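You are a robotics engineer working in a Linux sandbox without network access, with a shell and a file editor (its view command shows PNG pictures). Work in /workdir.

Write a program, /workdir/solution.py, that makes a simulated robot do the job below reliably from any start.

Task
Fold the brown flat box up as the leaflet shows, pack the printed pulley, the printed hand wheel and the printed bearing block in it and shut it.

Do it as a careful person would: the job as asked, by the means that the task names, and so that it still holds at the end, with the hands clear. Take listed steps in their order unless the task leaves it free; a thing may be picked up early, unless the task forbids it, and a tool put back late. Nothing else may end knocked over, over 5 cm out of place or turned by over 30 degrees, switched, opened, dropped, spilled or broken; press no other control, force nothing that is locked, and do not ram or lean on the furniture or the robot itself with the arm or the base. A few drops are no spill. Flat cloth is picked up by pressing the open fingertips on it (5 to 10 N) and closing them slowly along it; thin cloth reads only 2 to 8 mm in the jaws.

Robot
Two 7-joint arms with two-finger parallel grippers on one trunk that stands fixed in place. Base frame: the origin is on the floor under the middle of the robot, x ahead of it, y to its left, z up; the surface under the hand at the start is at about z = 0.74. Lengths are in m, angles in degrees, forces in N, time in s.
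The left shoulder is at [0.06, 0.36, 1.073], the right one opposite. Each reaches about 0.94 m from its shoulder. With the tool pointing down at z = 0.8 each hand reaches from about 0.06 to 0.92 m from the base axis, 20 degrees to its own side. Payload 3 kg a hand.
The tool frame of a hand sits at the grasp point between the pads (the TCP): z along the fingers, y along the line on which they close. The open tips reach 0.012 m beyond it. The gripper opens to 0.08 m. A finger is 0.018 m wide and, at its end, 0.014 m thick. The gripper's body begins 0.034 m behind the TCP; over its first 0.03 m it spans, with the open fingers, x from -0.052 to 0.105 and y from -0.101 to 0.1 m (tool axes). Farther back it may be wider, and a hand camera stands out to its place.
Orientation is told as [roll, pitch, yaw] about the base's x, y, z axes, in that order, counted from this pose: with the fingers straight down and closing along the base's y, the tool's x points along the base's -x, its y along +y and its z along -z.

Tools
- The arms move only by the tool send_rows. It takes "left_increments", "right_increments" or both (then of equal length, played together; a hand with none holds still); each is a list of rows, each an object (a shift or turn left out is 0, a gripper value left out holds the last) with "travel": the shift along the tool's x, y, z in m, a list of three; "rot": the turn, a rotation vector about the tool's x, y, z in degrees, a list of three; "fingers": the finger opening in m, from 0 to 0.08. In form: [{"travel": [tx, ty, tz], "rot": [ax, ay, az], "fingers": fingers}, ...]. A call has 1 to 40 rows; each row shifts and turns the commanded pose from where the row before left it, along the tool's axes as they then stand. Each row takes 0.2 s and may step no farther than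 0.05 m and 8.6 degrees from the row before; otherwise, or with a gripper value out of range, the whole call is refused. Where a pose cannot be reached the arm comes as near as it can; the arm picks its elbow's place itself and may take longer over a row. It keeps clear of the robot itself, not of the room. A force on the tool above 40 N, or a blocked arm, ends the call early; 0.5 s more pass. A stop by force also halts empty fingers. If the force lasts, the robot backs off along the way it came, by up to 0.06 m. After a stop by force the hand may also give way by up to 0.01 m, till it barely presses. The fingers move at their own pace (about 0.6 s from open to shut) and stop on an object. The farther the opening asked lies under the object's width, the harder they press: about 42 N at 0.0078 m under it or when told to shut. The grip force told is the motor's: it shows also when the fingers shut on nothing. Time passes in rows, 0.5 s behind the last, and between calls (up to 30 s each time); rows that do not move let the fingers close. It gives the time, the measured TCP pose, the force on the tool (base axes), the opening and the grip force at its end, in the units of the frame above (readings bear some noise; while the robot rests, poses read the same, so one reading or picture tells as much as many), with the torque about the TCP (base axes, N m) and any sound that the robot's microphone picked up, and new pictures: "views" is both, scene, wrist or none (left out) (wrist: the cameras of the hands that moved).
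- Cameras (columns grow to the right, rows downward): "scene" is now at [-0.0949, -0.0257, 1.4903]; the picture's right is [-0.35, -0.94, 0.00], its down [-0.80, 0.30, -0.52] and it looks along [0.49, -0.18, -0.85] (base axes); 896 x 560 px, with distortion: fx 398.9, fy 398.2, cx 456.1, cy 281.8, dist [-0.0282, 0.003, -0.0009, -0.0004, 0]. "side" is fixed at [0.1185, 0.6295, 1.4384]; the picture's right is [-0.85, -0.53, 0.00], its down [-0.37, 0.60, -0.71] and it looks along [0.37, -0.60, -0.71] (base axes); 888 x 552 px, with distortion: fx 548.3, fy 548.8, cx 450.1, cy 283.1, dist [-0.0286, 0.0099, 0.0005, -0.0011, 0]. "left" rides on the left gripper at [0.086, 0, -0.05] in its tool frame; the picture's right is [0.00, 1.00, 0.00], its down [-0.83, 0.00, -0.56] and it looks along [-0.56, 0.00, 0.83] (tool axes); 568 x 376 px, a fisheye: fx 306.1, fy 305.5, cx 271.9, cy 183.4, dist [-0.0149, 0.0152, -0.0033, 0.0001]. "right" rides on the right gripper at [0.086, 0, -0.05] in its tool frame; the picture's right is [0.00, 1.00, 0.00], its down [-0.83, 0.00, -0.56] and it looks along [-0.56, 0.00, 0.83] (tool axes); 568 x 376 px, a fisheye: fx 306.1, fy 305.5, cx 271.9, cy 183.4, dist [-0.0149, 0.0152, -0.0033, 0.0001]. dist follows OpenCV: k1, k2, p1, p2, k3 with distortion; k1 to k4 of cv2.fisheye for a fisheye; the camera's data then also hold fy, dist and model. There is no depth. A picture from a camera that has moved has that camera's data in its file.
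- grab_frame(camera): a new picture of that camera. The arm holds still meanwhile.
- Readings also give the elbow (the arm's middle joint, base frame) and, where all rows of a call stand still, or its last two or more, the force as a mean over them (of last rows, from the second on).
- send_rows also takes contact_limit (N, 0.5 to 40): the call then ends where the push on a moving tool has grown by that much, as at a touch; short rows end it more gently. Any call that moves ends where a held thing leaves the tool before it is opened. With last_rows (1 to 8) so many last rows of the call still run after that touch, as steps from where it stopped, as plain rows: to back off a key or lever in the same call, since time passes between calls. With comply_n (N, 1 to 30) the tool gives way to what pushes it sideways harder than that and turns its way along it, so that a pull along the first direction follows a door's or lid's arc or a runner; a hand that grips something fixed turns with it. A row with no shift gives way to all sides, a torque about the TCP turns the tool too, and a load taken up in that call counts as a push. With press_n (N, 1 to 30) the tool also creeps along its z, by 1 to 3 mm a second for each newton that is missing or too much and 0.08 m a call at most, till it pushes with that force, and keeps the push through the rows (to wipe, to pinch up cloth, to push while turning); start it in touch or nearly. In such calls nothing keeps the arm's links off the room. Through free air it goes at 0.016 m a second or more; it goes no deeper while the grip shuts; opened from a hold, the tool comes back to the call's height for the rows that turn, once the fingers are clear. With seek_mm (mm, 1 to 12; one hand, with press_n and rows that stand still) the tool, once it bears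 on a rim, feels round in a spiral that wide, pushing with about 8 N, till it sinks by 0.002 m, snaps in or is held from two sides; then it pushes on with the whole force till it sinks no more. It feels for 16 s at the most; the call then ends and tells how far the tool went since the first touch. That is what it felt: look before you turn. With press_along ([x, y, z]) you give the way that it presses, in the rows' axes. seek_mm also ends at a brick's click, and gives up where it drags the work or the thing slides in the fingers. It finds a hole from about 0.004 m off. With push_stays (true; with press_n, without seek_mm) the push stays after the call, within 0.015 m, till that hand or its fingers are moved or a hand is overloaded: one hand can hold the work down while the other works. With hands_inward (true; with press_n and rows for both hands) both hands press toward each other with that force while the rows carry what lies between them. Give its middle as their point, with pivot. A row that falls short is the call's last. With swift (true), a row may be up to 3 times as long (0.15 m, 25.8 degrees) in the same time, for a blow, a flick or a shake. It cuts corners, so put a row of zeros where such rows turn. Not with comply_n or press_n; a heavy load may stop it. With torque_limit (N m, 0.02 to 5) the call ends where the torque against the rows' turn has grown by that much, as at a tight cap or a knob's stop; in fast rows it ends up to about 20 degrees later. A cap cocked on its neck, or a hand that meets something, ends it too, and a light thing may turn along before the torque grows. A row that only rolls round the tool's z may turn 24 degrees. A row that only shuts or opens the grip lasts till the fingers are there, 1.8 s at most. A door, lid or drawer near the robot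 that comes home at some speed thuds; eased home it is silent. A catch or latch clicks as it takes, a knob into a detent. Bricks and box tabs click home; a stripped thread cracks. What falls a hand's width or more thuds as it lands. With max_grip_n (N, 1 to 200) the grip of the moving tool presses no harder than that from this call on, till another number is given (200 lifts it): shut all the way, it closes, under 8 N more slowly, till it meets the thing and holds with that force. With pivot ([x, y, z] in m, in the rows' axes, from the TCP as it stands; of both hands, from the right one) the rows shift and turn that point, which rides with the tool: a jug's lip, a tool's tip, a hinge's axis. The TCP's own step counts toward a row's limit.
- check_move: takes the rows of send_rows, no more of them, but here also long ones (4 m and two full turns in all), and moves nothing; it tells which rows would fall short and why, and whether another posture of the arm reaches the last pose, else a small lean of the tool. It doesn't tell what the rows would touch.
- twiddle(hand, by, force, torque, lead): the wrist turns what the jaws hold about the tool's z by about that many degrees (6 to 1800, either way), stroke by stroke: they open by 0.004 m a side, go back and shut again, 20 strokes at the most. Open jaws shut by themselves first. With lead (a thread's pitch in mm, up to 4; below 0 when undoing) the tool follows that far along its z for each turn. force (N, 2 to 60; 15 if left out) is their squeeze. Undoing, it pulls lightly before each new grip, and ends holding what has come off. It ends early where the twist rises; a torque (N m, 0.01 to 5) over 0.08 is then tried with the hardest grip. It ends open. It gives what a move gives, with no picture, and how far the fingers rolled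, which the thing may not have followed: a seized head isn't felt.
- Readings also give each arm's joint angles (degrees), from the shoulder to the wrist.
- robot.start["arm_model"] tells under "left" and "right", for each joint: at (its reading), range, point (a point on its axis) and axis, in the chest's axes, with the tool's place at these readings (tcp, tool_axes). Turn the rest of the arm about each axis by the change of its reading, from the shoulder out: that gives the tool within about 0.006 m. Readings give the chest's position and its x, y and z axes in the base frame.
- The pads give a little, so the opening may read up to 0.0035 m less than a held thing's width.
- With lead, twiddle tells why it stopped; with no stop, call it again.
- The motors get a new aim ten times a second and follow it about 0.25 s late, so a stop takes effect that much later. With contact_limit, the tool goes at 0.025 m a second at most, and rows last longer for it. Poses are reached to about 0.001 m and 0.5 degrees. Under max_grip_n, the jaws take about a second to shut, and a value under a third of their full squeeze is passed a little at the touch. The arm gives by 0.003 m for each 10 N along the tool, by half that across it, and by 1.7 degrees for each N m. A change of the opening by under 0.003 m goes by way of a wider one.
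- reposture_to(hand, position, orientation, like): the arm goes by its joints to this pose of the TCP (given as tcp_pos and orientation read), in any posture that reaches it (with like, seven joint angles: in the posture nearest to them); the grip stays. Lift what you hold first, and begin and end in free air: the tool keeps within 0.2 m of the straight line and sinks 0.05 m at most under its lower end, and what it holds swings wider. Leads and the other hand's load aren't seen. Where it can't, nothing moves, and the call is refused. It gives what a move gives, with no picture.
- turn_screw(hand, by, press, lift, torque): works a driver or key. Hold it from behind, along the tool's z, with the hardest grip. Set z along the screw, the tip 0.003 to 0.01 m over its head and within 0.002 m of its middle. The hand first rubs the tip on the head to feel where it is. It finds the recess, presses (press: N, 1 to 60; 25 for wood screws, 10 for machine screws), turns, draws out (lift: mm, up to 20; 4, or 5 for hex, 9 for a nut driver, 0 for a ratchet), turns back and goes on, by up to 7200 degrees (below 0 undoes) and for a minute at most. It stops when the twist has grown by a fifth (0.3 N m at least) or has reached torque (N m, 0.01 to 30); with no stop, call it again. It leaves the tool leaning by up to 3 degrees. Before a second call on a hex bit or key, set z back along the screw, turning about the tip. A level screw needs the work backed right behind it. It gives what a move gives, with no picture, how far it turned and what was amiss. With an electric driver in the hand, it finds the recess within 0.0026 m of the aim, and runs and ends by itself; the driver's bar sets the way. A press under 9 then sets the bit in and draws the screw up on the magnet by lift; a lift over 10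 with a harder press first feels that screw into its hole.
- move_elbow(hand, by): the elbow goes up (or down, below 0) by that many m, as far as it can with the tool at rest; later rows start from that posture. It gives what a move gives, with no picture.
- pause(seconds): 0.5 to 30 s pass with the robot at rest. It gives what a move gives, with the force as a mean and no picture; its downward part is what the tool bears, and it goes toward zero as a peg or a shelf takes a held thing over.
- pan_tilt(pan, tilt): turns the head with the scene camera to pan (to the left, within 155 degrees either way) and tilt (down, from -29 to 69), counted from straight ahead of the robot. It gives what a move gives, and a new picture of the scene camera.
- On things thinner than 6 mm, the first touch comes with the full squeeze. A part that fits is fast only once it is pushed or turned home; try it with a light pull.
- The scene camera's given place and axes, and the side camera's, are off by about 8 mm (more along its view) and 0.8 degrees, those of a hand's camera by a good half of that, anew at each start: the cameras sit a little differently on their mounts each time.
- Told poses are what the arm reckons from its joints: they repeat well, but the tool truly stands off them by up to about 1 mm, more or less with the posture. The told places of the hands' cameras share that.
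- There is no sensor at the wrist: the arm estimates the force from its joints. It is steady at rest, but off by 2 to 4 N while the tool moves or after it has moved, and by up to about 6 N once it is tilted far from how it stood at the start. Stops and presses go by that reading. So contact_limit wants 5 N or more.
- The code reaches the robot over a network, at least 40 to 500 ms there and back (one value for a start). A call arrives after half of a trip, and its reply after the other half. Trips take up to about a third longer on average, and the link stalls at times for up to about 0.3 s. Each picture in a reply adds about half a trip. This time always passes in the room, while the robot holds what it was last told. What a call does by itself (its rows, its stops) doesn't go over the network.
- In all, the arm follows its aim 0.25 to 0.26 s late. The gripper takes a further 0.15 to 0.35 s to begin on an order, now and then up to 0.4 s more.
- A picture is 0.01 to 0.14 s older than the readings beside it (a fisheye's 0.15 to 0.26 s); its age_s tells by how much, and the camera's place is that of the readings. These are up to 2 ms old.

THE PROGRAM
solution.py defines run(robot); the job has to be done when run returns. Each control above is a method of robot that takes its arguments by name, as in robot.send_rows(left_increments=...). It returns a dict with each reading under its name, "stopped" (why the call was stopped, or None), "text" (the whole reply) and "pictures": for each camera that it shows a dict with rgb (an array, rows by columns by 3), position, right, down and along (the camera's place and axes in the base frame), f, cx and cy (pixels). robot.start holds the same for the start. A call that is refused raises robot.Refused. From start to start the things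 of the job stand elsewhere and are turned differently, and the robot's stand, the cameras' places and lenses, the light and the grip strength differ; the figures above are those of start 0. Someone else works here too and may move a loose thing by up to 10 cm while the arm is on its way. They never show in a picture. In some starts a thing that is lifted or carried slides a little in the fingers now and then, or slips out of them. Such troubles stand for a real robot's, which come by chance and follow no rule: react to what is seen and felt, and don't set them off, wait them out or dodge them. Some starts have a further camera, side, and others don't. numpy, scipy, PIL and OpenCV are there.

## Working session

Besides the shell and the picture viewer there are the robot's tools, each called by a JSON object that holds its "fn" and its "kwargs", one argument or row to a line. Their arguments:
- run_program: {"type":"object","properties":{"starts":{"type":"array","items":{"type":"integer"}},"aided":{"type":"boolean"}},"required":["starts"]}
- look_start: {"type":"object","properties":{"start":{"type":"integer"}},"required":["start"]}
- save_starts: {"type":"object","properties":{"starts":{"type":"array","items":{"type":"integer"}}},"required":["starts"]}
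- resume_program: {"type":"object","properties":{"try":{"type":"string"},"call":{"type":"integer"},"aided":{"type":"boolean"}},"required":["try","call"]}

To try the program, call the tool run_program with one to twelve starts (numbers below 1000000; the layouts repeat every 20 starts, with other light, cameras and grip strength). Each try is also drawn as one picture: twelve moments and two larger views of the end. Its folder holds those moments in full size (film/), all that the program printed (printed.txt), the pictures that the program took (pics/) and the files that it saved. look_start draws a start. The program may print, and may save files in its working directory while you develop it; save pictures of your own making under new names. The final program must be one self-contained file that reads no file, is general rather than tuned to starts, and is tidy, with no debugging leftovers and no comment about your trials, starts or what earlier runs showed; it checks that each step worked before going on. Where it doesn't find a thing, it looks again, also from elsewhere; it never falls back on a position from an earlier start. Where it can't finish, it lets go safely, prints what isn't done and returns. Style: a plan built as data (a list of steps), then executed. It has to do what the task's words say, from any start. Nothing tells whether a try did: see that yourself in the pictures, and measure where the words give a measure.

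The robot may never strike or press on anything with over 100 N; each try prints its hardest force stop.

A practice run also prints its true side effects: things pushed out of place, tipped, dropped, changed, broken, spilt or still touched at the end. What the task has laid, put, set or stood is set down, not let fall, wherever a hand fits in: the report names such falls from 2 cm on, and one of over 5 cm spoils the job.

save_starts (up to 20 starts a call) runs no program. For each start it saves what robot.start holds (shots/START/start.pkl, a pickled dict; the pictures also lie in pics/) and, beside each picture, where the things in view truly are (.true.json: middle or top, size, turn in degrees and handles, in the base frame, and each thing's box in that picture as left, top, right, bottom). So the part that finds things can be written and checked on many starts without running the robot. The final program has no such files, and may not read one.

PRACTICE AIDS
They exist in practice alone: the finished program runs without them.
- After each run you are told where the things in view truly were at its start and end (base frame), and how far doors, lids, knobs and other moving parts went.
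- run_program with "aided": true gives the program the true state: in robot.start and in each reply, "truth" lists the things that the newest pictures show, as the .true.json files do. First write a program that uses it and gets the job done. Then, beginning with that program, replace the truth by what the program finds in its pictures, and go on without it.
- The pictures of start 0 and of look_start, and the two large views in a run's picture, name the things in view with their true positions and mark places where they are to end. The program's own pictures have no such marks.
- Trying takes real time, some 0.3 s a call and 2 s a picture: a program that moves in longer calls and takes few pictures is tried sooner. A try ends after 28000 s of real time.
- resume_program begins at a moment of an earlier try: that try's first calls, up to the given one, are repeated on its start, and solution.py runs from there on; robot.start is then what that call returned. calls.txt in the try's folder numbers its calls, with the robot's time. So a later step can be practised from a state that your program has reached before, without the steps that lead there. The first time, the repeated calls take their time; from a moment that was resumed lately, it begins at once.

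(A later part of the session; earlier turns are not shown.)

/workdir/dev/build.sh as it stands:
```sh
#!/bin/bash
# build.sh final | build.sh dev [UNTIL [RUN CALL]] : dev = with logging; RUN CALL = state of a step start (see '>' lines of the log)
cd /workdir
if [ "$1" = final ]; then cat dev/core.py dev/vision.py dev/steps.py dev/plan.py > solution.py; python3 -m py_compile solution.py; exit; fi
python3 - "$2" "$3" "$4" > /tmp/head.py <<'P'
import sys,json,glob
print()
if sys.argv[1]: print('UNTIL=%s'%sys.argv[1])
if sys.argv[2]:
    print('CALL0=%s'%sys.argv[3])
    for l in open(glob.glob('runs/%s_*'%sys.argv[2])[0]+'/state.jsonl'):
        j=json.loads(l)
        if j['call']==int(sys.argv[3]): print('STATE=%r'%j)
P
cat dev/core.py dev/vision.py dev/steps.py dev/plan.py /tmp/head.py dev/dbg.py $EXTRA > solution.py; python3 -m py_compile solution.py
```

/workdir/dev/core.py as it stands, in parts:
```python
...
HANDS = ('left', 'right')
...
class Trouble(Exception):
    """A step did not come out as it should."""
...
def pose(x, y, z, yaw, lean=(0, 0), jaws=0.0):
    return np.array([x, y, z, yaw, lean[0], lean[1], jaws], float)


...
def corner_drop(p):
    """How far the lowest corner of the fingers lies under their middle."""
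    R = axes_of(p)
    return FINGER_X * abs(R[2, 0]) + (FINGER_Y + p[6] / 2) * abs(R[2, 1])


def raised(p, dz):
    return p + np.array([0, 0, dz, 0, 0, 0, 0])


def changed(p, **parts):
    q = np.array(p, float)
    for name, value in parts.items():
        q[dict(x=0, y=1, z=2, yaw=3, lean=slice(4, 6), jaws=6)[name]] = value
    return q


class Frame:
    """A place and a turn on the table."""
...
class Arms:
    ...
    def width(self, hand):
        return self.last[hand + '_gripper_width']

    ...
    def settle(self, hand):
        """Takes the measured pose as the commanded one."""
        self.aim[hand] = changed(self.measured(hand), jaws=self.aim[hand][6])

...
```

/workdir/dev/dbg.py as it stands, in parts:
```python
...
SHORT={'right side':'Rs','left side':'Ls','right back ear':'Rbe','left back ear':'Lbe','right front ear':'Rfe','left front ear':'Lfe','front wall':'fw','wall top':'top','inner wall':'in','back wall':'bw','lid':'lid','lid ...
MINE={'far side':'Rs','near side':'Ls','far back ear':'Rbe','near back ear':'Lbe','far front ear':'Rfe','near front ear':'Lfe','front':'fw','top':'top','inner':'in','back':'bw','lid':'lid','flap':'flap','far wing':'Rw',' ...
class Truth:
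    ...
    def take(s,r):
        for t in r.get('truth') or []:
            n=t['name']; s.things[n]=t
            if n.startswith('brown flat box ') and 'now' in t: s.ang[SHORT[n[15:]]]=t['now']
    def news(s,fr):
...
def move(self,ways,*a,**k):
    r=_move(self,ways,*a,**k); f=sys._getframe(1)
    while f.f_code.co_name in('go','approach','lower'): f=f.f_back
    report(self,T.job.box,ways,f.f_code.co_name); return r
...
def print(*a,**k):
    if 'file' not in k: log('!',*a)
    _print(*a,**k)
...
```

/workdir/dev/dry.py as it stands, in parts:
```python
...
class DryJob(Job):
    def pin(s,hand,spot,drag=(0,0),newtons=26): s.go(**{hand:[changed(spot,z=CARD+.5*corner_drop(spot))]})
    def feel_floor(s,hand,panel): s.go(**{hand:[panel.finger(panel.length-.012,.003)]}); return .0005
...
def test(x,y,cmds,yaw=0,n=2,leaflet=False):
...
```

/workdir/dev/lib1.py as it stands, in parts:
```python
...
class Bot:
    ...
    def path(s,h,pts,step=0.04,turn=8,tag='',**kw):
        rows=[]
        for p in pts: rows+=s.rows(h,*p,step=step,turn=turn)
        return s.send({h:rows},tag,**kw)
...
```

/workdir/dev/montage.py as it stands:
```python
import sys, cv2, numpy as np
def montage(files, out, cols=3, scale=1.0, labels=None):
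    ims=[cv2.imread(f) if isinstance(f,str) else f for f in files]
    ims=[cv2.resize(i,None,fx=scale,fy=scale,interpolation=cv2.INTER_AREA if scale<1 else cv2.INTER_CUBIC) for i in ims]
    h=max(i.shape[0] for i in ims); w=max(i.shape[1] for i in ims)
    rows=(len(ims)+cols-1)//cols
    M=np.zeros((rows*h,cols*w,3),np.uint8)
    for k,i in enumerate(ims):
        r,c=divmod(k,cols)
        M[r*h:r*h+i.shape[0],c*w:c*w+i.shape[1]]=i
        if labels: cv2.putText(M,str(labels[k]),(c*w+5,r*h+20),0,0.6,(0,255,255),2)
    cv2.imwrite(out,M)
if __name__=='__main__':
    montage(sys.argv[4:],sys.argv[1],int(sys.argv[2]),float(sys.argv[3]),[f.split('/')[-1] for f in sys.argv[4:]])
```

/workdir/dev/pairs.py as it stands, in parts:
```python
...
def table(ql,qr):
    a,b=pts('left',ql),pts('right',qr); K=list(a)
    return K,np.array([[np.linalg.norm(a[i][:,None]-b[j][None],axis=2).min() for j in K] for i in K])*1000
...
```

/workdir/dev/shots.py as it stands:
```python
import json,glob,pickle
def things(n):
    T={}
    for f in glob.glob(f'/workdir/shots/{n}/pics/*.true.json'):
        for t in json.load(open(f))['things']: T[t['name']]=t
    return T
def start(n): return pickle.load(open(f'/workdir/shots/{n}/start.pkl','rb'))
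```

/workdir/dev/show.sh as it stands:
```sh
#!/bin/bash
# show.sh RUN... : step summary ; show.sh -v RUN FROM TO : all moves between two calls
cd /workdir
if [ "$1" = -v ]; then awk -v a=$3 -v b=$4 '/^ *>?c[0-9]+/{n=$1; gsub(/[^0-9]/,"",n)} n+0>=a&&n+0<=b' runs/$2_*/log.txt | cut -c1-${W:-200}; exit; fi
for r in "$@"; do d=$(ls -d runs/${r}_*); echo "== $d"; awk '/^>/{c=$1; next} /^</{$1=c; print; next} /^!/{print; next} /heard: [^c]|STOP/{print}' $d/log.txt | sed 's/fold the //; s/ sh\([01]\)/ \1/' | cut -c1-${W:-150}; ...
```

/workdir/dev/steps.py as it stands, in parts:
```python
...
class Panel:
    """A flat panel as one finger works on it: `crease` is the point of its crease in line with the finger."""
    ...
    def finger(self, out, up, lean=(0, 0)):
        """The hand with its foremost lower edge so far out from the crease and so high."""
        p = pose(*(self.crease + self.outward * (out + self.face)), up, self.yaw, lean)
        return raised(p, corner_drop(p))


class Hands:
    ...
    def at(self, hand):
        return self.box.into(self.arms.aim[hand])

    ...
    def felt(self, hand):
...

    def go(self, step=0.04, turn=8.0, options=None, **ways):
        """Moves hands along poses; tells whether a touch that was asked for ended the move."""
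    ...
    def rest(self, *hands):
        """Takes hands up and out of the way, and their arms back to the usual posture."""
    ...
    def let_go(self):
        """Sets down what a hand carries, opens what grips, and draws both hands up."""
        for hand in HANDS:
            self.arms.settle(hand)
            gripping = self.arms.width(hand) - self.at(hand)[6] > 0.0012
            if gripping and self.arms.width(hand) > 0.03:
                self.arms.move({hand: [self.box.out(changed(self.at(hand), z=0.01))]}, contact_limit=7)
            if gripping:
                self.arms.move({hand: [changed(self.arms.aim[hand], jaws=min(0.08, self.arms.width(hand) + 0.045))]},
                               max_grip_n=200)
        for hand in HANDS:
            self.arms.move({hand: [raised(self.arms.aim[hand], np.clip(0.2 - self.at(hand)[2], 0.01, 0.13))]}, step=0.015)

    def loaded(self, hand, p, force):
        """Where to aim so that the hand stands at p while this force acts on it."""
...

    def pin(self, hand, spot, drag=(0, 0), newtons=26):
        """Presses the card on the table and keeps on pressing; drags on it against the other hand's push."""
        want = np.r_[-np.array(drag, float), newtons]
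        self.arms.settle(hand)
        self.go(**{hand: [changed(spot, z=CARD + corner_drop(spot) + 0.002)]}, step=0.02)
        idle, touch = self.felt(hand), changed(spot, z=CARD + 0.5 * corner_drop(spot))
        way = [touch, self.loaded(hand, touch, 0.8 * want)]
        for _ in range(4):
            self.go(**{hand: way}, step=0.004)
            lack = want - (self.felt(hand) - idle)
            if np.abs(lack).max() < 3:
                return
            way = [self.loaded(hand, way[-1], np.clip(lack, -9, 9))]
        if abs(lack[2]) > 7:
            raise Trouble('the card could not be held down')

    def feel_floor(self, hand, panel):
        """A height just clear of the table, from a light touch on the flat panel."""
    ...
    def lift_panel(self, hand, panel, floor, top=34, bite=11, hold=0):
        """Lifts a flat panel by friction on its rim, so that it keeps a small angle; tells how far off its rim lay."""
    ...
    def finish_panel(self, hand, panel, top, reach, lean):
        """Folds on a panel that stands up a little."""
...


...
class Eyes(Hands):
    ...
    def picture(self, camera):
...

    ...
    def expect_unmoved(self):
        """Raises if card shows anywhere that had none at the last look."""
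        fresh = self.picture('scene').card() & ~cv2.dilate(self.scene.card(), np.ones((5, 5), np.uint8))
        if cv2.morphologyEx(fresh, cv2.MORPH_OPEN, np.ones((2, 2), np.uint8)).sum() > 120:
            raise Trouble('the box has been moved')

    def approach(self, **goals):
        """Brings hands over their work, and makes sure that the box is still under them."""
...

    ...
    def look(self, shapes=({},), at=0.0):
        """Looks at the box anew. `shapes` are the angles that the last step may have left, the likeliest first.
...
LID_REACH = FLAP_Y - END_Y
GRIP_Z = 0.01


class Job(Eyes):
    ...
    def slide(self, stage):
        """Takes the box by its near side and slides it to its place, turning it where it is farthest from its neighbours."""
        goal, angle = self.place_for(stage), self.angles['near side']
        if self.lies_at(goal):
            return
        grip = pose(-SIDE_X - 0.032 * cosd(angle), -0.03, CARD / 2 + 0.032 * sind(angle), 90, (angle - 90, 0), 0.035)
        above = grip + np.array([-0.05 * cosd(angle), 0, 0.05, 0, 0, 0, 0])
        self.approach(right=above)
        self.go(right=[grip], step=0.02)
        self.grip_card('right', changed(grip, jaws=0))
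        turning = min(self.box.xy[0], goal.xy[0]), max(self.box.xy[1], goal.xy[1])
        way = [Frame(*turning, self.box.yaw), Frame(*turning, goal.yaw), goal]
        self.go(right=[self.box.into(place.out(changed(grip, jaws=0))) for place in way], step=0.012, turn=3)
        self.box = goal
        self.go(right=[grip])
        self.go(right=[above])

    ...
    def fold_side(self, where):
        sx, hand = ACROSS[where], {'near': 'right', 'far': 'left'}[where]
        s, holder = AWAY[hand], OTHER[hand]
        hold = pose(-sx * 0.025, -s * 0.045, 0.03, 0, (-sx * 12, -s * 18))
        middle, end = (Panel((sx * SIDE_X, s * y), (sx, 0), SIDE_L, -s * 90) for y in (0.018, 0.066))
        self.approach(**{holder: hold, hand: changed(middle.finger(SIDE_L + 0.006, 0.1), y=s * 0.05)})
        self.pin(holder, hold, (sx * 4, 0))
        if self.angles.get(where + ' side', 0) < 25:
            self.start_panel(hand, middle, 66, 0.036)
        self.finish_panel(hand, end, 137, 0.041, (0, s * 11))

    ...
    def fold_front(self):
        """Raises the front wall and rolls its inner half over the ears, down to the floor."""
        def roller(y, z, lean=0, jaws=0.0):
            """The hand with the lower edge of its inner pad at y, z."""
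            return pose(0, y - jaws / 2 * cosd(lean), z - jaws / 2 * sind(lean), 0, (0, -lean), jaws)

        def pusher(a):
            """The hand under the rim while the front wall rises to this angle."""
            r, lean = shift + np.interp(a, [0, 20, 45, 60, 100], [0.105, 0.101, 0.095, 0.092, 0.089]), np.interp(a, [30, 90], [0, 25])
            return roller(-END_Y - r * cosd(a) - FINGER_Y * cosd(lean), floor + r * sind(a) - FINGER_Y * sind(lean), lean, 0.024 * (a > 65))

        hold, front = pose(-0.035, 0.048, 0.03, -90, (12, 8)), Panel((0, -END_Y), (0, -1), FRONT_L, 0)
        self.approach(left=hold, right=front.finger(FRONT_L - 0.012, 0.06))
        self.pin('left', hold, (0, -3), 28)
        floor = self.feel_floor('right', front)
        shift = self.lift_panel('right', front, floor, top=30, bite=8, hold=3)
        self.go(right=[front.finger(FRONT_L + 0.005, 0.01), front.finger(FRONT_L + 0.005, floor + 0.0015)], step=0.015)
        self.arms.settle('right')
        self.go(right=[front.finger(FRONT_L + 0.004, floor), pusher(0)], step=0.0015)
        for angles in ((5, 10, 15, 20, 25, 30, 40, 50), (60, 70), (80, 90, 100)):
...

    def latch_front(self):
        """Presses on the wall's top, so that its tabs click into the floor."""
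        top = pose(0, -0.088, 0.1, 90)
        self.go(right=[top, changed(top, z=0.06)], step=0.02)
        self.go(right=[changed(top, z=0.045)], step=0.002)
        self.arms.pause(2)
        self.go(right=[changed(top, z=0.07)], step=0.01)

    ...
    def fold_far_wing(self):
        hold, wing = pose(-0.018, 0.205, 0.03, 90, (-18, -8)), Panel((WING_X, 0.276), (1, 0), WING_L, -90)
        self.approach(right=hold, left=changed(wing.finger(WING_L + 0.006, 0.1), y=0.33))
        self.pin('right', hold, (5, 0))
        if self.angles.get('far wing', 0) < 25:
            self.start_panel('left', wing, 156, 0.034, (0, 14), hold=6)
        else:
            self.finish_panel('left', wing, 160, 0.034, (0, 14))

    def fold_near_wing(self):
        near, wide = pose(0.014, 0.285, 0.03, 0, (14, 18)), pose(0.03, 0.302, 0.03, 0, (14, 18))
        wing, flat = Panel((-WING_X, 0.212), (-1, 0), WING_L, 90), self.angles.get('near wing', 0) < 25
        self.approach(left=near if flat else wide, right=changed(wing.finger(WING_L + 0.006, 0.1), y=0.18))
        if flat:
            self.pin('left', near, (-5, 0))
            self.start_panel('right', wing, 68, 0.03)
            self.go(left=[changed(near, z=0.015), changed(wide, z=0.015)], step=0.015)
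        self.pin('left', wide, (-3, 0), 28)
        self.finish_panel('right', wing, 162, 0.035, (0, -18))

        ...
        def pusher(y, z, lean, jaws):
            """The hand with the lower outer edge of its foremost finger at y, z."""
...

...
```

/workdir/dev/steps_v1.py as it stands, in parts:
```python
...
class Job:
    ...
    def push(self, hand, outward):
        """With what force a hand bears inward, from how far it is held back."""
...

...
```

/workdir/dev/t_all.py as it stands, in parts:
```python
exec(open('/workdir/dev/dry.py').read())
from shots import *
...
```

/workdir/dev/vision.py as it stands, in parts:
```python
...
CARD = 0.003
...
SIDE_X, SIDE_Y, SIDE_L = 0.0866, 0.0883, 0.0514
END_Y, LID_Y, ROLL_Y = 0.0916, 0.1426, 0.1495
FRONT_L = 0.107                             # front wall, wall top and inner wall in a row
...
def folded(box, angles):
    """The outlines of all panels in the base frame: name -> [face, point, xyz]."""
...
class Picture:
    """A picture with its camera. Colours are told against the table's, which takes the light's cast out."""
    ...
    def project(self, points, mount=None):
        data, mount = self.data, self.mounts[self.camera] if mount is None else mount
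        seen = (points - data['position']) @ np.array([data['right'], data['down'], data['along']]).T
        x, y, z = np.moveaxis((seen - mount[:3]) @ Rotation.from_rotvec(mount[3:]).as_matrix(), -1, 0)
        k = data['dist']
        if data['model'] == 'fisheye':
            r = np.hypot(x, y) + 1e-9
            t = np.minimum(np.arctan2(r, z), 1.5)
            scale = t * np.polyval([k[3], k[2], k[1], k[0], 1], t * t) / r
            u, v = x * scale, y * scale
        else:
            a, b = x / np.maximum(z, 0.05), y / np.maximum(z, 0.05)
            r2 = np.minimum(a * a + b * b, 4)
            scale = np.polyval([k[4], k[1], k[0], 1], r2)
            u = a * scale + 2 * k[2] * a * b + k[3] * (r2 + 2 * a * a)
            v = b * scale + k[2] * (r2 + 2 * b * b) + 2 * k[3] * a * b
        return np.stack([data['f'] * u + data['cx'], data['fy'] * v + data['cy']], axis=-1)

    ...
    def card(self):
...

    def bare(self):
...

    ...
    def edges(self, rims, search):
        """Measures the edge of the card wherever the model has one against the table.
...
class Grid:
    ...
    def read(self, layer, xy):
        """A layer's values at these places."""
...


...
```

```bash
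cd /workdir; cat > dev/vis.py <<'E'
"""offline helpers"""
import sys,pickle,glob,json,time; sys.path.insert(0,'/workdir/dev')
exec(''.join(open('/workdir/dev/'+f).read() for f in('core.py','vision.py','steps.py')))
from shots import *
from montage import montage
MINE={'far side':'Rs','near side':'Ls','far back ear':'Rbe','near back ear':'Lbe','far front ear':'Rfe','near front ear':'Lfe','front':'fw','top':'top','inner':'in','back':'bw','lid':'lid','flap':'flap','far wing':'Rw','near wing':'Lw'}
def load(run,call,mounts=None):
    """Picture with .things .true (angles) .tbox .box .angles (the program's belief when it was taken)"""
    f=glob.glob('/workdir/runs/%03d_*/v%03d_*.pkl'%(run,call))[0]; d,th,ang,M,box,angles=pickle.load(open(f,'rb')); cam=f[:-4].split('_')[-1]
    d['rgb']=cv2.imread(f[:-4]+'.png')[...,::-1].copy()
    around=(.5,.1) if cam=='scene' else (np.array(d['position'])+.06*np.array(d['along']))[:2]
    p=Picture(cam,d,mounts or M,around); p.things=th; p.true={k:ang.get(v,0) for k,v in MINE.items()}; p.box=Frame(*box); p.angles=angles
    b=th.get('brown flat box'); p.tbox=b and Frame(*b['centre'][:2],b['yaw']); return p
def draw(pic,box,angles,scale=2,search=0.003,crop=True):
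    im=cv2.resize(pic.data['rgb'][...,::-1],None,fx=scale,fy=scale,interpolation=cv2.INTER_CUBIC); rims=folded(box,angles)
    for r in rims.values():
        for u in pic.project(r[1]): cv2.circle(im,tuple(np.round((u+.5)*scale-.5).astype(int)),0,(255,0,0),-1)
    idx,n,e,_=pic.edges(rims,search); P=np.concatenate(list(rims.values()),1); u=pic.project(P[idx]); d=e-(u*n).sum(1)
    for q,dd in zip(u+n*d[:,None],d): cv2.circle(im,tuple(np.round((q+.5)*scale-.5).astype(int)),1,(0,255,0) if abs(dd)<1.2 else (0,0,255),-1)
    if crop:
        a=pic.project(P[0]); lo=np.maximum(a.min(0)-25,0)*scale; hi=(a.max(0)+25)*scale; im=im[int(lo[1]):int(hi[1]),int(lo[0]):int(hi[0])]
    return im
def new_mounts(): return {'scene':np.zeros(6),'right':np.zeros(6),'left':np.zeros(6)}
def fm(m): return '[%s | %s]'%(' '.join('%.1f'%x for x in m[:3]*1000),' '.join('%.2f'%x for x in np.degrees(m[3:])))
E
cat > /tmp/v1.py <<'E'
exec(open('/workdir/dev/vis.py').read())
a,b=load(43,60),load(43,67)
fresh=b.card()&~cv2.dilate(a.card(),np.ones((5,5),np.uint8)); fresh=cv2.morphologyEx(fresh,cv2.MORPH_OPEN,np.ones((2,2),np.uint8)); print(fresh.sum())
im=b.data['rgb'][...,::-1].copy(); im[fresh>0]=(0,0,255)
montage([a.data['rgb'][...,::-1],im],'/tmp/m.png',2,.8)
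E
python3 /tmp/v1.py
```

```text
770
```

View /tmp/m.png

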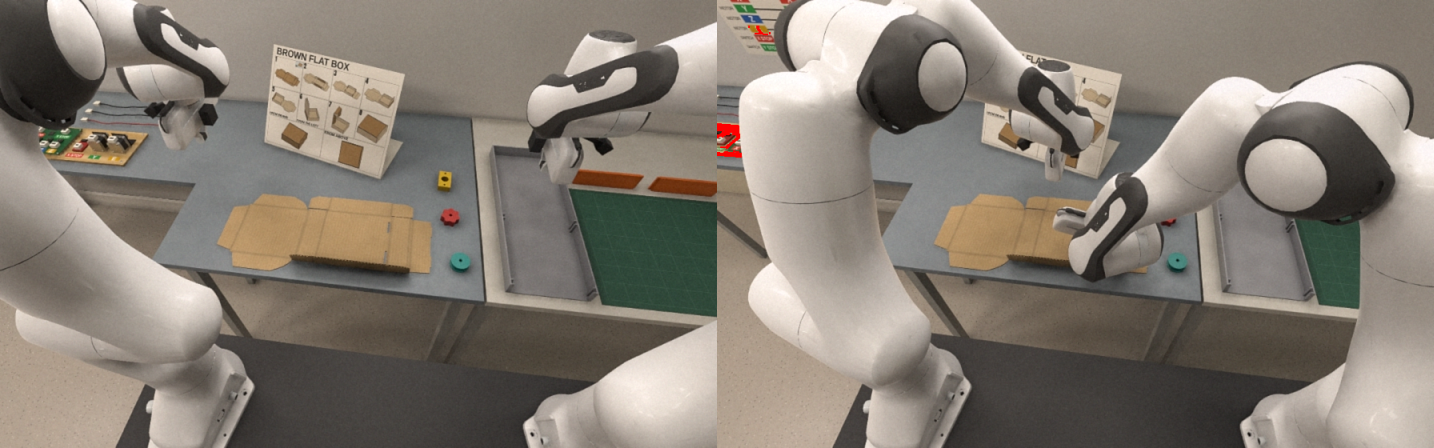

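```bash
cd /workdir; python3 - <<'E'
s=open('/workdir/dev/steps.py').read()
s=s.replace('''        """Raises if card shows anywhere that had none at the last look."""
        fresh = self.picture('scene').card() & ~cv2.dilate(self.scene.card(), np.ones((5, 5), np.uint8))
        if cv2.morphologyEx(fresh, cv2.MORPH_OPEN, np.ones((2, 2), np.uint8)).sum() > 120:''','''        """Raises if card shows where the last look had bare table."""
        fresh = self.picture('scene').card() * self.scene.bare()
        if cv2.morphologyEx(fresh, cv2.MORPH_OPEN, np.ones((2, 2), np.uint8)).sum() > 80:''')
s=s.replace("self.finish_panel(hand, end, 137, 0.041, (0, s * 11))","self.finish_panel(hand, end, 143, 0.041, (0, s * 11))")
open('/workdir/dev/steps.py','w').write(s)
E
cat > /tmp/v1.py <<'E'
exec(open('/workdir/dev/vis.py').read())
for x,y in ((60,67),(4,17),(45,51),(45,60)):
    a,b=load(43,x),load(43,y)
    print(cv2.morphologyEx(b.card()*a.bare(),cv2.MORPH_OPEN,np.ones((2,2),np.uint8)).sum())
a=load(43,60)
for d in (1,2,3,4,6): print(d,cv2.morphologyEx(np.roll(a.card(),d,0)*a.bare(),cv2.MORPH_OPEN,np.ones((2,2),np.uint8)).sum(),cv2.morphologyEx(np.roll(a.card(),d,1)*a.bare(),cv2.MORPH_OPEN,np.ones((2,2),np.uint8)).sum())
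E
python3 /tmp/v1.py; dev/build.sh dev 99 043 65
```

```text
0.0
0.0
0.0
4336.0
1 0.0 0.0
2 0.0 0.0
3 0.0 0.0
4 132.0 10.0
6 960.0 345.0
```

{"fn": "resume_program", "kwargs": {
  "try": "043_start2",
  "call": 65,
  "aided": true
}}

```text
start 2: the program ran to its end; ended at 535 s after 237 calls; force stops 3, the hardest at 53 N; side effects: none; picture: runs/044_start2/film.png
truly, at the start (base frame, m): brown flat box middle [0.466, 0.125, 0.741], turned 25.0 degrees; printed pulley middle [0.415, -0.152, 0.75], turned 15.0 degrees; brown flat box inside top [0.465, 0.127, 0.743], turned 25.0 degrees; printed hand wheel middle [0.559, -0.13, 0.75], turned 149.0 degrees; printed bearing block middle [0.698, -0.115, 0.75], turned -3.0 degrees; brown flat box right side middle [0.568, 0.172, 0.741], turned to -0.0 degrees (shut 90.0, open 0.0); brown flat box right back ear middle [0.519, 0.278, 0.741], turned to 0.0 degrees (shut 90.0, open 0.0); brown flat box back wall middle [0.417, 0.232, 0.741], turned to -0.0 degrees (shut 90.0, open 0.0); brown flat box right front ear middle [0.616, 0.065, 0.741], turned to -0.0 degrees (shut 90.0, open 0.0); brown flat box front wall middle [0.514, 0.018, 0.741], turned to -0.0 degrees (shut 90.0, open 0.0); cloth tray middle [0.6, -0.36, 0.76], turned -90.0 degrees; brown flat box right lid wing middle [0.462, 0.379, 0.741], turned to 0.0 degrees (shut 90.0, open 0.0); brown flat box wall top middle [0.526, -0.008, 0.741], turned to -0.0 degrees (shut 90.0, open 0.0); brown flat box left side middle [0.364, 0.078, 0.741], turned to 0.0 degrees (shut 90.0, open 0.0); brown flat box lid middle [0.37, 0.334, 0.741], turned to -0.0 degrees (shut 90.0, open 0.0); brown flat box left back ear middle [0.315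, 0.185, 0.741], turned to 0.0 degrees (shut 90.0, open 0.0)
truly, at the end (base frame, m): brown flat box middle [0.457, 0.151, 0.741], turned 5.0 degrees; printed pulley middle [0.415, -0.152, 0.75], turned 15.0 degrees; brown flat box inside top [0.457, 0.153, 0.743], turned 5.0 degrees; printed hand wheel middle [0.559, -0.13, 0.75], turned 149.0 degrees; printed bearing block middle [0.698, -0.115, 0.75], turned -3.0 degrees; cloth tray middle [0.6, -0.36, 0.76], turned -90.0 degrees; brown flat box right lid wing middle [0.537, 0.393, 0.742], turned to 0.2 degrees (shut 90.0, open 0.0); brown flat box lid flap middle [0.426, 0.487, 0.742], turned to 0.2 degrees (shut 90.0, open 0.0); brown flat box lid middle [0.436, 0.38, 0.741], turned to -0.0 degrees (shut 90.0, open 0.0); brown flat box right back ear middle [0.513, 0.246, 0.773], turned to 88.3 degrees (shut 90.0, open 0.0); brown flat box left lid wing middle [0.334, 0.374, 0.742], turned to 0.0 degrees (shut 90.0, open 0.0); brown flat box back wall middle [0.446, 0.268, 0.741], turned to -0.0 degrees (shut 90.0, open 0.0); brown flat box inner wall middle [0.471, 0.007, 0.787], turned to 1.5 degrees (shut 90.0, open 0.0); brown flat box left back ear middle [0.384, 0.234, 0.773], turned to 87.4 degrees (shut 90.0, open 0.0); brown flat box wall top middle [0.471, 0.011, 0.758], turned to 66.4 degrees (shut 90.0, open 0.0); brown flat box right side middle [0.549, 0.16, 0.766], turned to 76.8 degrees (shut 90.0, open 0.0)
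truly, parts that move: brown flat box right side turns from 90 (shut) to 0 (open) degrees: -0 at the start, -0 to 131.4 on the way, 76.8 at the end; brown flat box right back ear turns from 90 (shut) to 0 (open) degrees: 0 at the start, -0.3 to 152 on the way, 88.3 at the end; brown flat box back wall turns from 90 (shut) to 0 (open) degrees: -0 at the start, -0.3 to 0.3 on the way, -0 at the end; brown flat box right front ear turns from 90 (shut) to 0 (open) degrees: -0 at the start, -0.4 to 151 on the way, 87.9 at the end; brown flat box front wall turns from 90 (shut) to 0 (open) degrees: -0 at the start, -0.3 to 94.1 on the way, 15.3 at the end; brown flat box right lid wing turns from 90 (shut) to 0 (open) degrees: 0 at the start, 0 to 0.2 on the way, 0.2 at the end; brown flat box wall top turns from 90 (shut) to 0 (open) degrees: -0 at the start, -0.8 to 118.1 on the way, 66.4 at the end; brown flat box left side turns from 90 (shut) to 0 (open) degrees: 0 at the start, 0 to 129.5 on the way, 75.7 at the end
roll the front wall over and lock it: a move was cut short: stopped in row 2 (right hand): the force on the tool passed its limit at 53 N (the readings are from after the stop); the commanded pose is now the measured one
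roll the front wall over and lock it: the rim of a panel was not felt
roll the front wall over and lock it: the rim of a panel was not felt
roll the front wall over and lock it: a move was cut short: stopped in row 6 (right hand): the force on the tool passed its limit at 41 N (the readings are from after the stop); the commanded pose is now the measured one
Not done: roll the front wall over and lock it; pack the pulley; pack the hand wheel; pack the bearing block; make room for the wings; fold the far wing in; fold the near wing in; make room for the lid; fold the flap in; raise the back wall and shut the lid
```

```bash
cd /workdir; dev/show.sh 044 | cut -c1-130; a=$(grep -m1 '^>.*roll' runs/044_*/log.txt | sed 's/>c\([0-9]*\).*/\1/'); dev/show.sh -v 044 $a $((a+42)) | cut -c1-180; dev/show.sh -v 044 65 100 | grep -i "sweep\|lift"; cut -c1-170 runs/027_start2/log.txt | head -40
```

```text
== runs/044_start2
>c66 ok far side up 0.90 (0.456 0.121 4) err[-1 -1] 0.1 Rs=78/76
>c102 ok near front ear in 0.88 (0.457 0.120 4) err[-1 -1] -0.5 Lfe=81/88
>c121 ok far front ear in 0.82 (0.457 0.120 5) err[-1 -1] 0.2 Lfe=82/88 Rfe=89/88
>c140 ok near back ear in 0.83 (0.457 0.120 5) err[-1 -0] -0.4 Lfe=82/88 Lbe=90/88
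>c159 ok far back ear in 0.81 (0.457 0.119 5) err[-1 0] -0.1 Lfe=82/88 Rbe=90/89
  c222 t414 fold_front R[3.7 -77.0 52.7] e[0.0 0.0 0.0] F[2 -1 6] w36.1 STOP stopped in row 2 (right hand): the force on the tool 
! roll the front wall over and lock it: a move was cut short: stopped in row 2 (right hand): the force on the tool passed its limi
>c181 FAIL roll the front wall over and lock it 0.69 (0.456 0.156 5) err[-1 -0] -0.4 fw=35/50 top=73/47 in=88/2
! roll the front wall over and lock it: the rim of a panel was not felt
  c249 t452 let_go L[-39.3 49.0 9.7] e[0.0 0.0 0.0] F[-1 0 0] STOP stopped in row 3 (right hand): the force on the tool passed its
>c231 FAIL roll the front wall over and lock it 0.81 (0.458 0.151 5) err[-1 -1] -0.4 top=45/66 in=24/1
! roll the front wall over and lock it: the rim of a panel was not felt
>c257 FAIL roll the front wall over and lock it 0.80 (0.457 0.152 5) err[-1 -1] -0.4 top=45/66 in=25/1
  c290 t514 feel_floor R[1.3 -198.3 7.8] e[0.0 0.0 0.0] F[-1 -1 2] w11.5 STOP stopped in row 6 (right hand): the force on the tool
! roll the front wall over and lock it: a move was cut short: stopped in row 6 (right hand): the force on the tool passed its limi
>c283 FAIL roll the front wall over and lock it 0.82 (0.458 0.152 5) err[-1 -1] -0.4 top=45/66 in=25/2
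! Not done: roll the front wall over and lock it; pack the pulley; pack the hand wheel; pack the bearing block; make room for the 
>c181 t337 roll the front wall over and lock it
  c182 t341 fold_front L[-34.5 48.6 28.6] e[0.5 0.6 -1.4] F[1 -0 0] R[-0.1 -200.6 60.4] e[-0.1 -0.5 0.4] F[1 0 0]  | box=[-1 0 0] y-0 t0
  c184 t342 pin L[-35.1 47.4 9.6] e[-0.1 -0.6 0.6] F[1 -1 2]  | 
  c185 t344 pin L[-34.6 47.7 4.6] e[3.4 -1.5 8.1] F[1 -2 21]  | 
  c186 t344 pin L[-34.6 47.6 4.4] e[4.4 -1.1 11.0] F[1 -0 30]  | 
  c187 t347 feel_floor R[-0.4 -200.5 5.9] e[-0.4 -0.4 -0.1] F[-0 -1 -0]  | 
  c188 t348 feel_floor R[-1.0 -199.7 3.0] e[-1.0 0.4 1.5] F[-1 -2 3]  | 
  c189 t348 feel_floor R[-0.7 -199.8 8.1] e[-0.7 0.3 0.1] F[1 -1 -1]  | 
  c190 t350 feel_rim R[-0.6 -216.6 1.7] e[-0.6 0.5 -0.3] F[-0 -0 -0]  | 
  c191 t351 feel_rim R[-0.3 -216.7 0.6] e[-0.3 0.4 0.1] F[-0 -1 0]  | 
  c192 t352 feel_rim R[-0.1 -212.9 1.1] e[-0.1 -0.8 0.6] F[-0 1 0]  | 
  c193 t353 feel_rim R[-0.2 -211.6 0.8] e[-0.2 -1.5 0.3] F[1 -2 0]  | 
  c194 t354 feel_rim R[-0.2 -211.3 0.7] e[-0.2 -3.2 0.2] F[-1 -8 1]  | 
  c195 t360 lift_panel R[0.8 -194.0 55.4] e[0.1 -0.1 -0.0] F[0 1 0]  | box=[-0 0 0] y-0 t0 fw=1 top=-1
  c196 t361 lift_panel R[-0.0 -220.0 53.5] e[-0.0 0.1 0.0] F[0 1 1]  | 
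  c197 t362 feel_rim R[0.4 -217.6 2.8] e[0.4 -0.5 0.8] F[1 -1 2]  | 
  c198 t363 feel_rim R[-0.4 -216.4 0.5] e[-0.4 0.7 0.0] F[1 -1 3]  | 
  c199 t364 feel_rim R[-0.2 -212.8 0.3] e[-0.2 -0.7 -0.2] F[1 -4 4]  | 
  c200 t366 feel_rim R[-0.3 -211.2 0.4] e[-0.3 -1.1 -0.1] F[-1 -4 5]  | 
  c201 t371 lift_panel R[-0.1 -194.4 53.9] e[-0.8 -0.6 -1.5] F[-2 -2 2]  | fw=22 in=9 top=10
  c202 t372 lift_panel R[-0.4 -220.4 53.1] e[-0.4 -0.3 -0.4] F[-1 1 1]  | fw=4 in=-0 top=-0
  c203 t374 feel_rim R[-0.2 -216.3 1.7] e[-0.2 0.8 -0.3] F[-1 -2 0]  | 
  c204 t374 feel_rim R[0.2 -217.6 0.4] e[0.2 -0.5 -0.1] F[-1 -2 2]  | 
  c205 t376 feel_rim R[0.5 -213.2 0.3] e[0.5 -1.1 -0.2] F[-1 -3 2]  | 
  c206 t377 feel_rim R[0.3 -211.1 0.3] e[0.3 -1.0 -0.2] F[-1 -2 -1]  | 
  c207 t378 feel_rim R[0.3 -210.6 0.2] e[0.3 -2.5 -0.3] F[0 -6 0]  | 
  c208 t384 lift_panel R[0.8 -194.8 55.0] e[0.0 -1.5 -0.4] F[0 -3 -2]  | fw=25 in=7 top=8
  c210 t388 lift_panel R[-0.2 -220.5 52.8] e[-0.2 -0.4 -0.7] F[-0 -0 1]  | fw=7 in=0 top=-0
  c211 t389 fold_front R[0.5 -217.9 1.8] e[0.5 -0.8 -0.2] F[1 -1 -0]  | 
  c212 t391 fold_front R[-0.4 -209.7 0.3] e[-0.4 -1.1 -0.2] F[2 -3 0]  | 
  c213 t396 fold_front R[-0.4 -165.7 69.4] e[-0.4 -1.3 0.0] F[0 -5 0]  | fw=42 in=10 top=12
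  c214 t398 fold_front R[-0.6 -146.9 77.1] e[-0.6 -0.2 -0.4] F[-2 -2 -0] w23.7  | fw=65 in=7 top=8
  c215 t401 fold_front R[-0.5 -100.0 75.8] e[-0.5 -0.4 -0.1] F[1 -3 1] w23.7  | Lfe=106 Rfe=108 fw=94 in=8 top=10
  c216 t404 fold_front R[-0.6 -82.7 51.4] e[-0.6 2.6 7.4] F[-2 3 20] w25.8  | Lfe=116 Ls=83 Rfe=112 Rs=84 fw=90 in=11 top=73
  c217 t407 fold_front L[-34.5 100.1 130.3] e[0.5 0.1 0.3] F[-0 -2 0]  | Ls=84 Rs=85 in=10 top=76
  c218 t410 rest L[128.6 370.0 218.7] e[2.2 -1.3 -1.3] F[0 -1 -0]  | Lfe=117 Ls=85 Rs=86 top=78
  c220 t412 fold_front R[1.8 -79.5 46.0] e[1.8 -0.6 6.6] F[-1 -6 19] w36.6  | Lfe=115 Ls=89 Rfe=111 Rs=89 box=[2 6 0] y-0 t0 fw=91 in=7 top=84
  c221 t413 fold_front R[2.6 -78.4 49.1] e[2.6 -0.8 14.9] F[-6 -12 34] w35.7  | Ls=90 box=[2 8 0] y1 t0 in=8 top=84
  c222 t414 fold_front R[3.7 -77.0 52.7] e[0.0 0.0 0.0] F[2 -1 6] w36.1 STOP stopped in row 2 (right hand): the force on the tool passed its limit at 53 N (the readings are from af
! roll the front wall over and lock it: a move was cut short: stopped in row 2 (right hand): the force on the tool passed its limit at 53 N (the readings are from after the stop); 
  c223 t415 let_go L[126.5 370.3 229.9] e[-0.1 -0.6 0.0] F[1 -1 -0]  | Lfe=106 Rfe=103 top=83
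  c82 t137 lift_panel L[139.3 19.9 29.1] e[3.2 1.6 0.4] F[8 3 -0]  | Rs=33 box=[-2 -0 0] y1 t0
  c83 t138 lift_panel L[158.8 17.2 28.3] e[-0.7 -0.8 -0.4] F[-1 -0 1]  | Rs=10
  c90 t147 sweep_panel L[118.7 19.5 37.1] e[2.8 1.2 2.0] F[8 -1 2]  | Rs=65 box=[-3 -0 0] y1 t0
  c92 t151 sweep_panel L[159.6 19.0 40.9] e[0.1 1.0 -0.1] F[0 -1 0]  | Rs=33
  c94 t157 sweep_panel L[67.0 66.6 30.3] e[0.7 0.3 3.2] F[2 -0 8]  | Rs=130 box=[-6 2 0] y4 t0
  c96 t167 sweep_panel L[160.0 66.8 45.5] e[0.5 0.8 -0.5] F[1 -1 1]  | Rs=76
c155 t282 roll R[0.6 -89.0 70.9] e[0.6 -1.2 1.9] F[-2 -2 6] w24.2  | Lbe=88 Lfe=108 Ls=80 Rbe=88 Rfe=108 Rs=80 box=[1 -0 0] y0 t0 fw=93 in=13 top=27
c156 t283 roll R[0.4 -82.1 63.7] e[0.4 -0.7 1.7] F[-2 -2 4] w24.2  | top=42
c157 t284 roll R[0.4 -88.2 60.5] e[0.4 0.7 3.6] F[0 1 8] w24.6  | Lfe=91 Rfe=93 fw=86 in=15 top=52
c158 t285 roll R[0.4 -86.3 55.0] e[0.4 0.6 5.1] F[-1 1 12] w24.8  | Ls=84 Rfe=96 Rs=83 fw=85 in=16 top=66
c159 t286 roll R[0.6 -84.6 48.8] e[0.6 0.8 4.8] F[-2 -1 11] w25.3  | Ls=88 Rfe=98 Rs=88 fw=86 in=14 top=82
c160 t289 unpin L[-34.9 100.6 130.0] e[0.1 0.6 -0.0] F[1 -1 -1]  | Rs=89 in=14 top=85
c161 t291 rest L[103.9 363.8 220.5] e[0.1 0.2 0.5] F[-0 -1 -0]  | Ls=88 top=87
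c162 t292 wipe R[1.0 -84.1 45.5] e[1.0 -0.6 5.6] F[-5 -5 14] w24.4  | Lfe=90 Ls=90 Rfe=96 Rs=92 in=14 top=94
c163 t293 wipe R[1.3 -83.6 45.7] e[1.3 -0.5 9.8] F[-4 -8 23] w23.9  | box=[2 -0 0] y0 t0 fw=86 in=17
c164 t294 wipe R[2.0 -82.7 45.7] e[2.0 0.2 14.3] F[-7 -9 31] w23.7  | Rfe=95 box=[3 2 0] y0 t0 in=23 top=92
c165 t295 wipe R[1.4 -82.4 29.7] e[1.4 0.2 3.7] F[-2 -6 12] w24.8  | Rfe=90 Rs=90 box=[2 -1 1] y0 t0 fw=88 in=50 top=98
c166 t296 w15 R[1.0 -85.5 28.5] e[1.0 2.0 4.5] F[-3 2 8] w18.2  | box=[2 -1 0] y0 t0 in=63 top=96
c167 t297 pinch R[1.1 -86.0 28.4] e[1.1 3.0 4.4] F[-2 2 8] w16.6  | Ls=89 Rs=89 in=73 top=90
c168 t298 open R[-0.0 -90.8 26.3] e[-0.0 -0.8 0.3] F[-1 -1 1] w60.0  | box=[2 -5 0] y0 t0 fw=87 in=53 top=83
c169 t299 up R[0.6 -91.1 99.6] e[0.6 -1.1 -0.4] F[0 -2 -0] w60.0  | Lfe=87 Ls=81 Rfe=87 Rs=80 box=[2 -9 1] y0 t0 fw=50 in=35 top=54
c171 t303 peek R[0.8 -131.3 149.7] e[0.8 -1.3 -0.3] F[1 -1 0] w80.0  | 
c172 t306 rest R[76.5 -437.7 219.4] e[0.6 -1.7 -0.6] F[-0 -0 1]  | 
```

```bash
cd /workdir; python3 - <<'E'
s=open('/workdir/dev/steps.py').read()
s=s.replace('''    def pin(self, hand, spot, drag=(0, 0), newtons=26):
        """Presses the card on the table and keeps on pressing; drags on it against the other hand's push."""
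        want = np.r_[-np.array(drag, float), newtons]
        self.arms.settle(hand)
        self.go(**{hand: [changed(spot, z=CARD + corner_drop(spot) + 0.002)]}, step=0.02)
        idle, touch = self.felt(hand), changed(spot, z=CARD + 0.5 * corner_drop(spot))
''','''    def pin(self, hand, spot, drag=(0, 0), newtons=26, level=CARD, hover=0.002):
        """Presses the card on the table and keeps on pressing; drags on it against the other hand's push."""
        want = np.r_[-np.array(drag, float), newtons]
        self.arms.settle(hand)
        self.go(**{hand: [changed(spot, z=level + corner_drop(spot) + hover)]}, step=0.02)
        idle, touch = self.felt(hand), changed(spot, z=level + 0.5 * corner_drop(spot))
''')
s=s.replace('''        for hand in HANDS:
            self.arms.move({hand: [raised(self.arms.aim[hand], np.clip(0.2 - self.at(hand)[2], 0.01, 0.13))]}, step=0.015)
''','''        self.arms.move({hand: [raised(self.arms.aim[hand], np.clip(0.2 - self.at(hand)[2], 0.01, 0.13))] for hand in HANDS}, step=0.015)
''')
a=s.index("        hold, front = pose(-0.035, 0.048"); b=s.index("    def latch_front")
s=s[:a]+'''        hold, front = pose(0, SIDE_Y + 0.001, 0.08, -90, jaws=0.08), Panel((0, -END_Y), (0, -1), FRONT_L, 0)
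        self.approach(left=hold, right=front.finger(FRONT_L - 0.012, 0.06))
        self.pin('left', hold, newtons=22, level=EAR_TOP - 0.001, hover=0.016)
        floor = self.feel_floor('right', front)
        shift = self.lift_panel('right', front, floor, top=28, hold=3)
        self.go(right=[front.finger(FRONT_L + 0.005, 0.01), front.finger(FRONT_L + 0.005, floor + 0.0015)], step=0.015)
        self.arms.settle('right')
        self.go(right=[front.finger(FRONT_L + 0.004, floor), pusher(0)], step=0.0015)
        for angles in ((5, 10, 15, 20, 25, 30, 40, 50), (60, 70), (80, 90, 100)):
            self.go(right=[pusher(a) for a in angles], step=0.005)
        self.go(left=[self.loaded('left', changed(hold, z=EAR_TOP + 0.001), np.array([0, 0, 10]))], step=0.003)
        for y, z in ((-0.077, 0.074), (-0.0705, 0.067), (-0.078, 0.062), (-0.076, 0.055), (-0.0745, 0.049)):
            self.go(right=[roller(y, z, 25, 0.024)], step=0.004)
        for spot in ((-0.0625, 0.047, 25, 0.036), (-0.06, 0.038, 12, 0.036), (-0.0586, 0.026, 0, 0.036), (-0.067, 0.017, 0, 0.027),
                     (-0.0726, 0.012, 0, 0.022), (-0.0895, 0.012, 0, 0)):
            self.go(right=[roller(*spot)], step=0.004)
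        self.rest('left')
        pinch = self.at('right')
        self.go(right=[pinch], options={'max_grip_n': 6})
        if not 0.007 < self.arms.width('right') < 0.012:
            raise Trouble('the front wall is not doubled between the jaws')
        self.go(right=[changed(pinch, z=0.002)], step=0.002)
        self.go(right=[pinch], step=0.004)
        self.go(right=[changed(pinch, jaws=0.05)], options={'max_grip_n': 200})
        self.go(right=[changed(pinch, z=0.1, jaws=0.05)], step=0.02)
        self.latch_front()

'''+s[b:]
s=s.replace('''"""Raises the front wall and rolls its inner half over the ears, down to the floor."""''','''"""Raises the front wall and rolls its inner half over the ears, down to the floor.

        The left hand presses on the back ears, which stands the sides upright and brings the front ears down."""''')
s=s.replace("GRIP_Z = 0.01\n","EAR_TOP, GRIP_Z = 0.051, 0.01\n")
open('/workdir/dev/steps.py','w').write(s)
s=open('/workdir/dev/dry.py').read()
s=s.replace("def pin(s,hand,spot,drag=(0,0),newtons=26): s.go(**{hand:[changed(spot,z=CARD+.5*corner_drop(spot))]})","def pin(s,hand,spot,drag=(0,0),newtons=26,level=CARD,hover=0): s.go(**{hand:[changed(spot,z=level+.5*corner_drop(spot))]})")
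open('/workdir/dev/dry.py','w').write(s)
E
cat > /tmp/d1.py <<'E'
exec(open('/workdir/dev/dry.py').read())
for x,y in ((.36,.02),(.36,.14),(.37,.2),(.36,.27),(.42,.23),(.46,.12),(.5,.21)):
    print(x,y,test(x,y,["j.fold_front()"]),flush=True)
E
python3 /tmp/d1.py; dev/build.sh dev 99 044 181
```

```text
0.36 0.02 c 31 a 31 f 23 s 0 j 9 w-12
0.36 0.14 c 31 a 31 f 54 s 0 j 5 w -8
0.37 0.2 c 31 a 31 f 56 s 0 j 3 w -4
0.36 0.27 c 30 a 30 f 41 s 3 j 0 w  0
0.42 0.23 c 31 a 31 f 52 s 0 j11 w  3
0.46 0.12 c 31 a 31 f 45 s 0 j22 w  3
0.5 0.21 c 31 a 31 f 52 s 0 j25 w 10
```

```bash
cd /workdir && ls && ls dev && cat dev/build.sh && wc -l dev/core.py dev/vision.py dev/steps.py dev/plan.py dev/dbg.py solution.py
```

```text
__pycache__
dev
pics
runs
shots
solution.py
start0
both.py
build.sh
cam.py
clr.py
core.py
core_v3.py
ctrl.npy
dbg.py
dbg_v3.py
dry.py
e1.py
e2.py
e3.py
e4.py
e5.py
e6.py
e7.py
e8.py
e9.py
fake.py
fitk.py
fitprobe.py
fitprobe2.py
fitprobe3.py
keyposes.py
kin.py
lib0.py
lib1.py
m0.png
m1.png
montage.py
pairs.py
plan.py
shots.py
show.sh
steps.py
steps_v1.py
steps_v2.py
steps_v3.py
t_all.py
t_fake.py
t_fake2.py
t_trace.py
vis.py
vision.py
#!/bin/bash
# build.sh final | build.sh dev [UNTIL [RUN CALL]] : dev = with logging; RUN CALL = state of a step start (see '>' lines of the log)
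cd /workdir
if [ "$1" = final ]; then cat dev/core.py dev/vision.py dev/steps.py dev/plan.py > solution.py; python3 -m py_compile solution.py; exit; fi
python3 - "$2" "$3" "$4" > /tmp/head.py <<'P'
import sys,json,glob
print()
if sys.argv[1]: print('UNTIL=%s'%sys.argv[1])
if sys.argv[2]:
    print('CALL0=%s'%sys.argv[3])
    for l in open(glob.glob('runs/%s_*'%sys.argv[2])[0]+'/state.jsonl'):
        j=json.loads(l)
        if j['call']==int(sys.argv[3]): print('STATE=%r'%j)
P
cat dev/core.py dev/vision.py dev/steps.py dev/plan.py /tmp/head.py dev/dbg.py $EXTRA > solution.py; python3 -m py_compile solution.py
   170 dev/core.py
   322 dev/vision.py
   628 dev/steps.py
    47 dev/plan.py
    87 dev/dbg.py
  1258 solution.py
  2512 total
```

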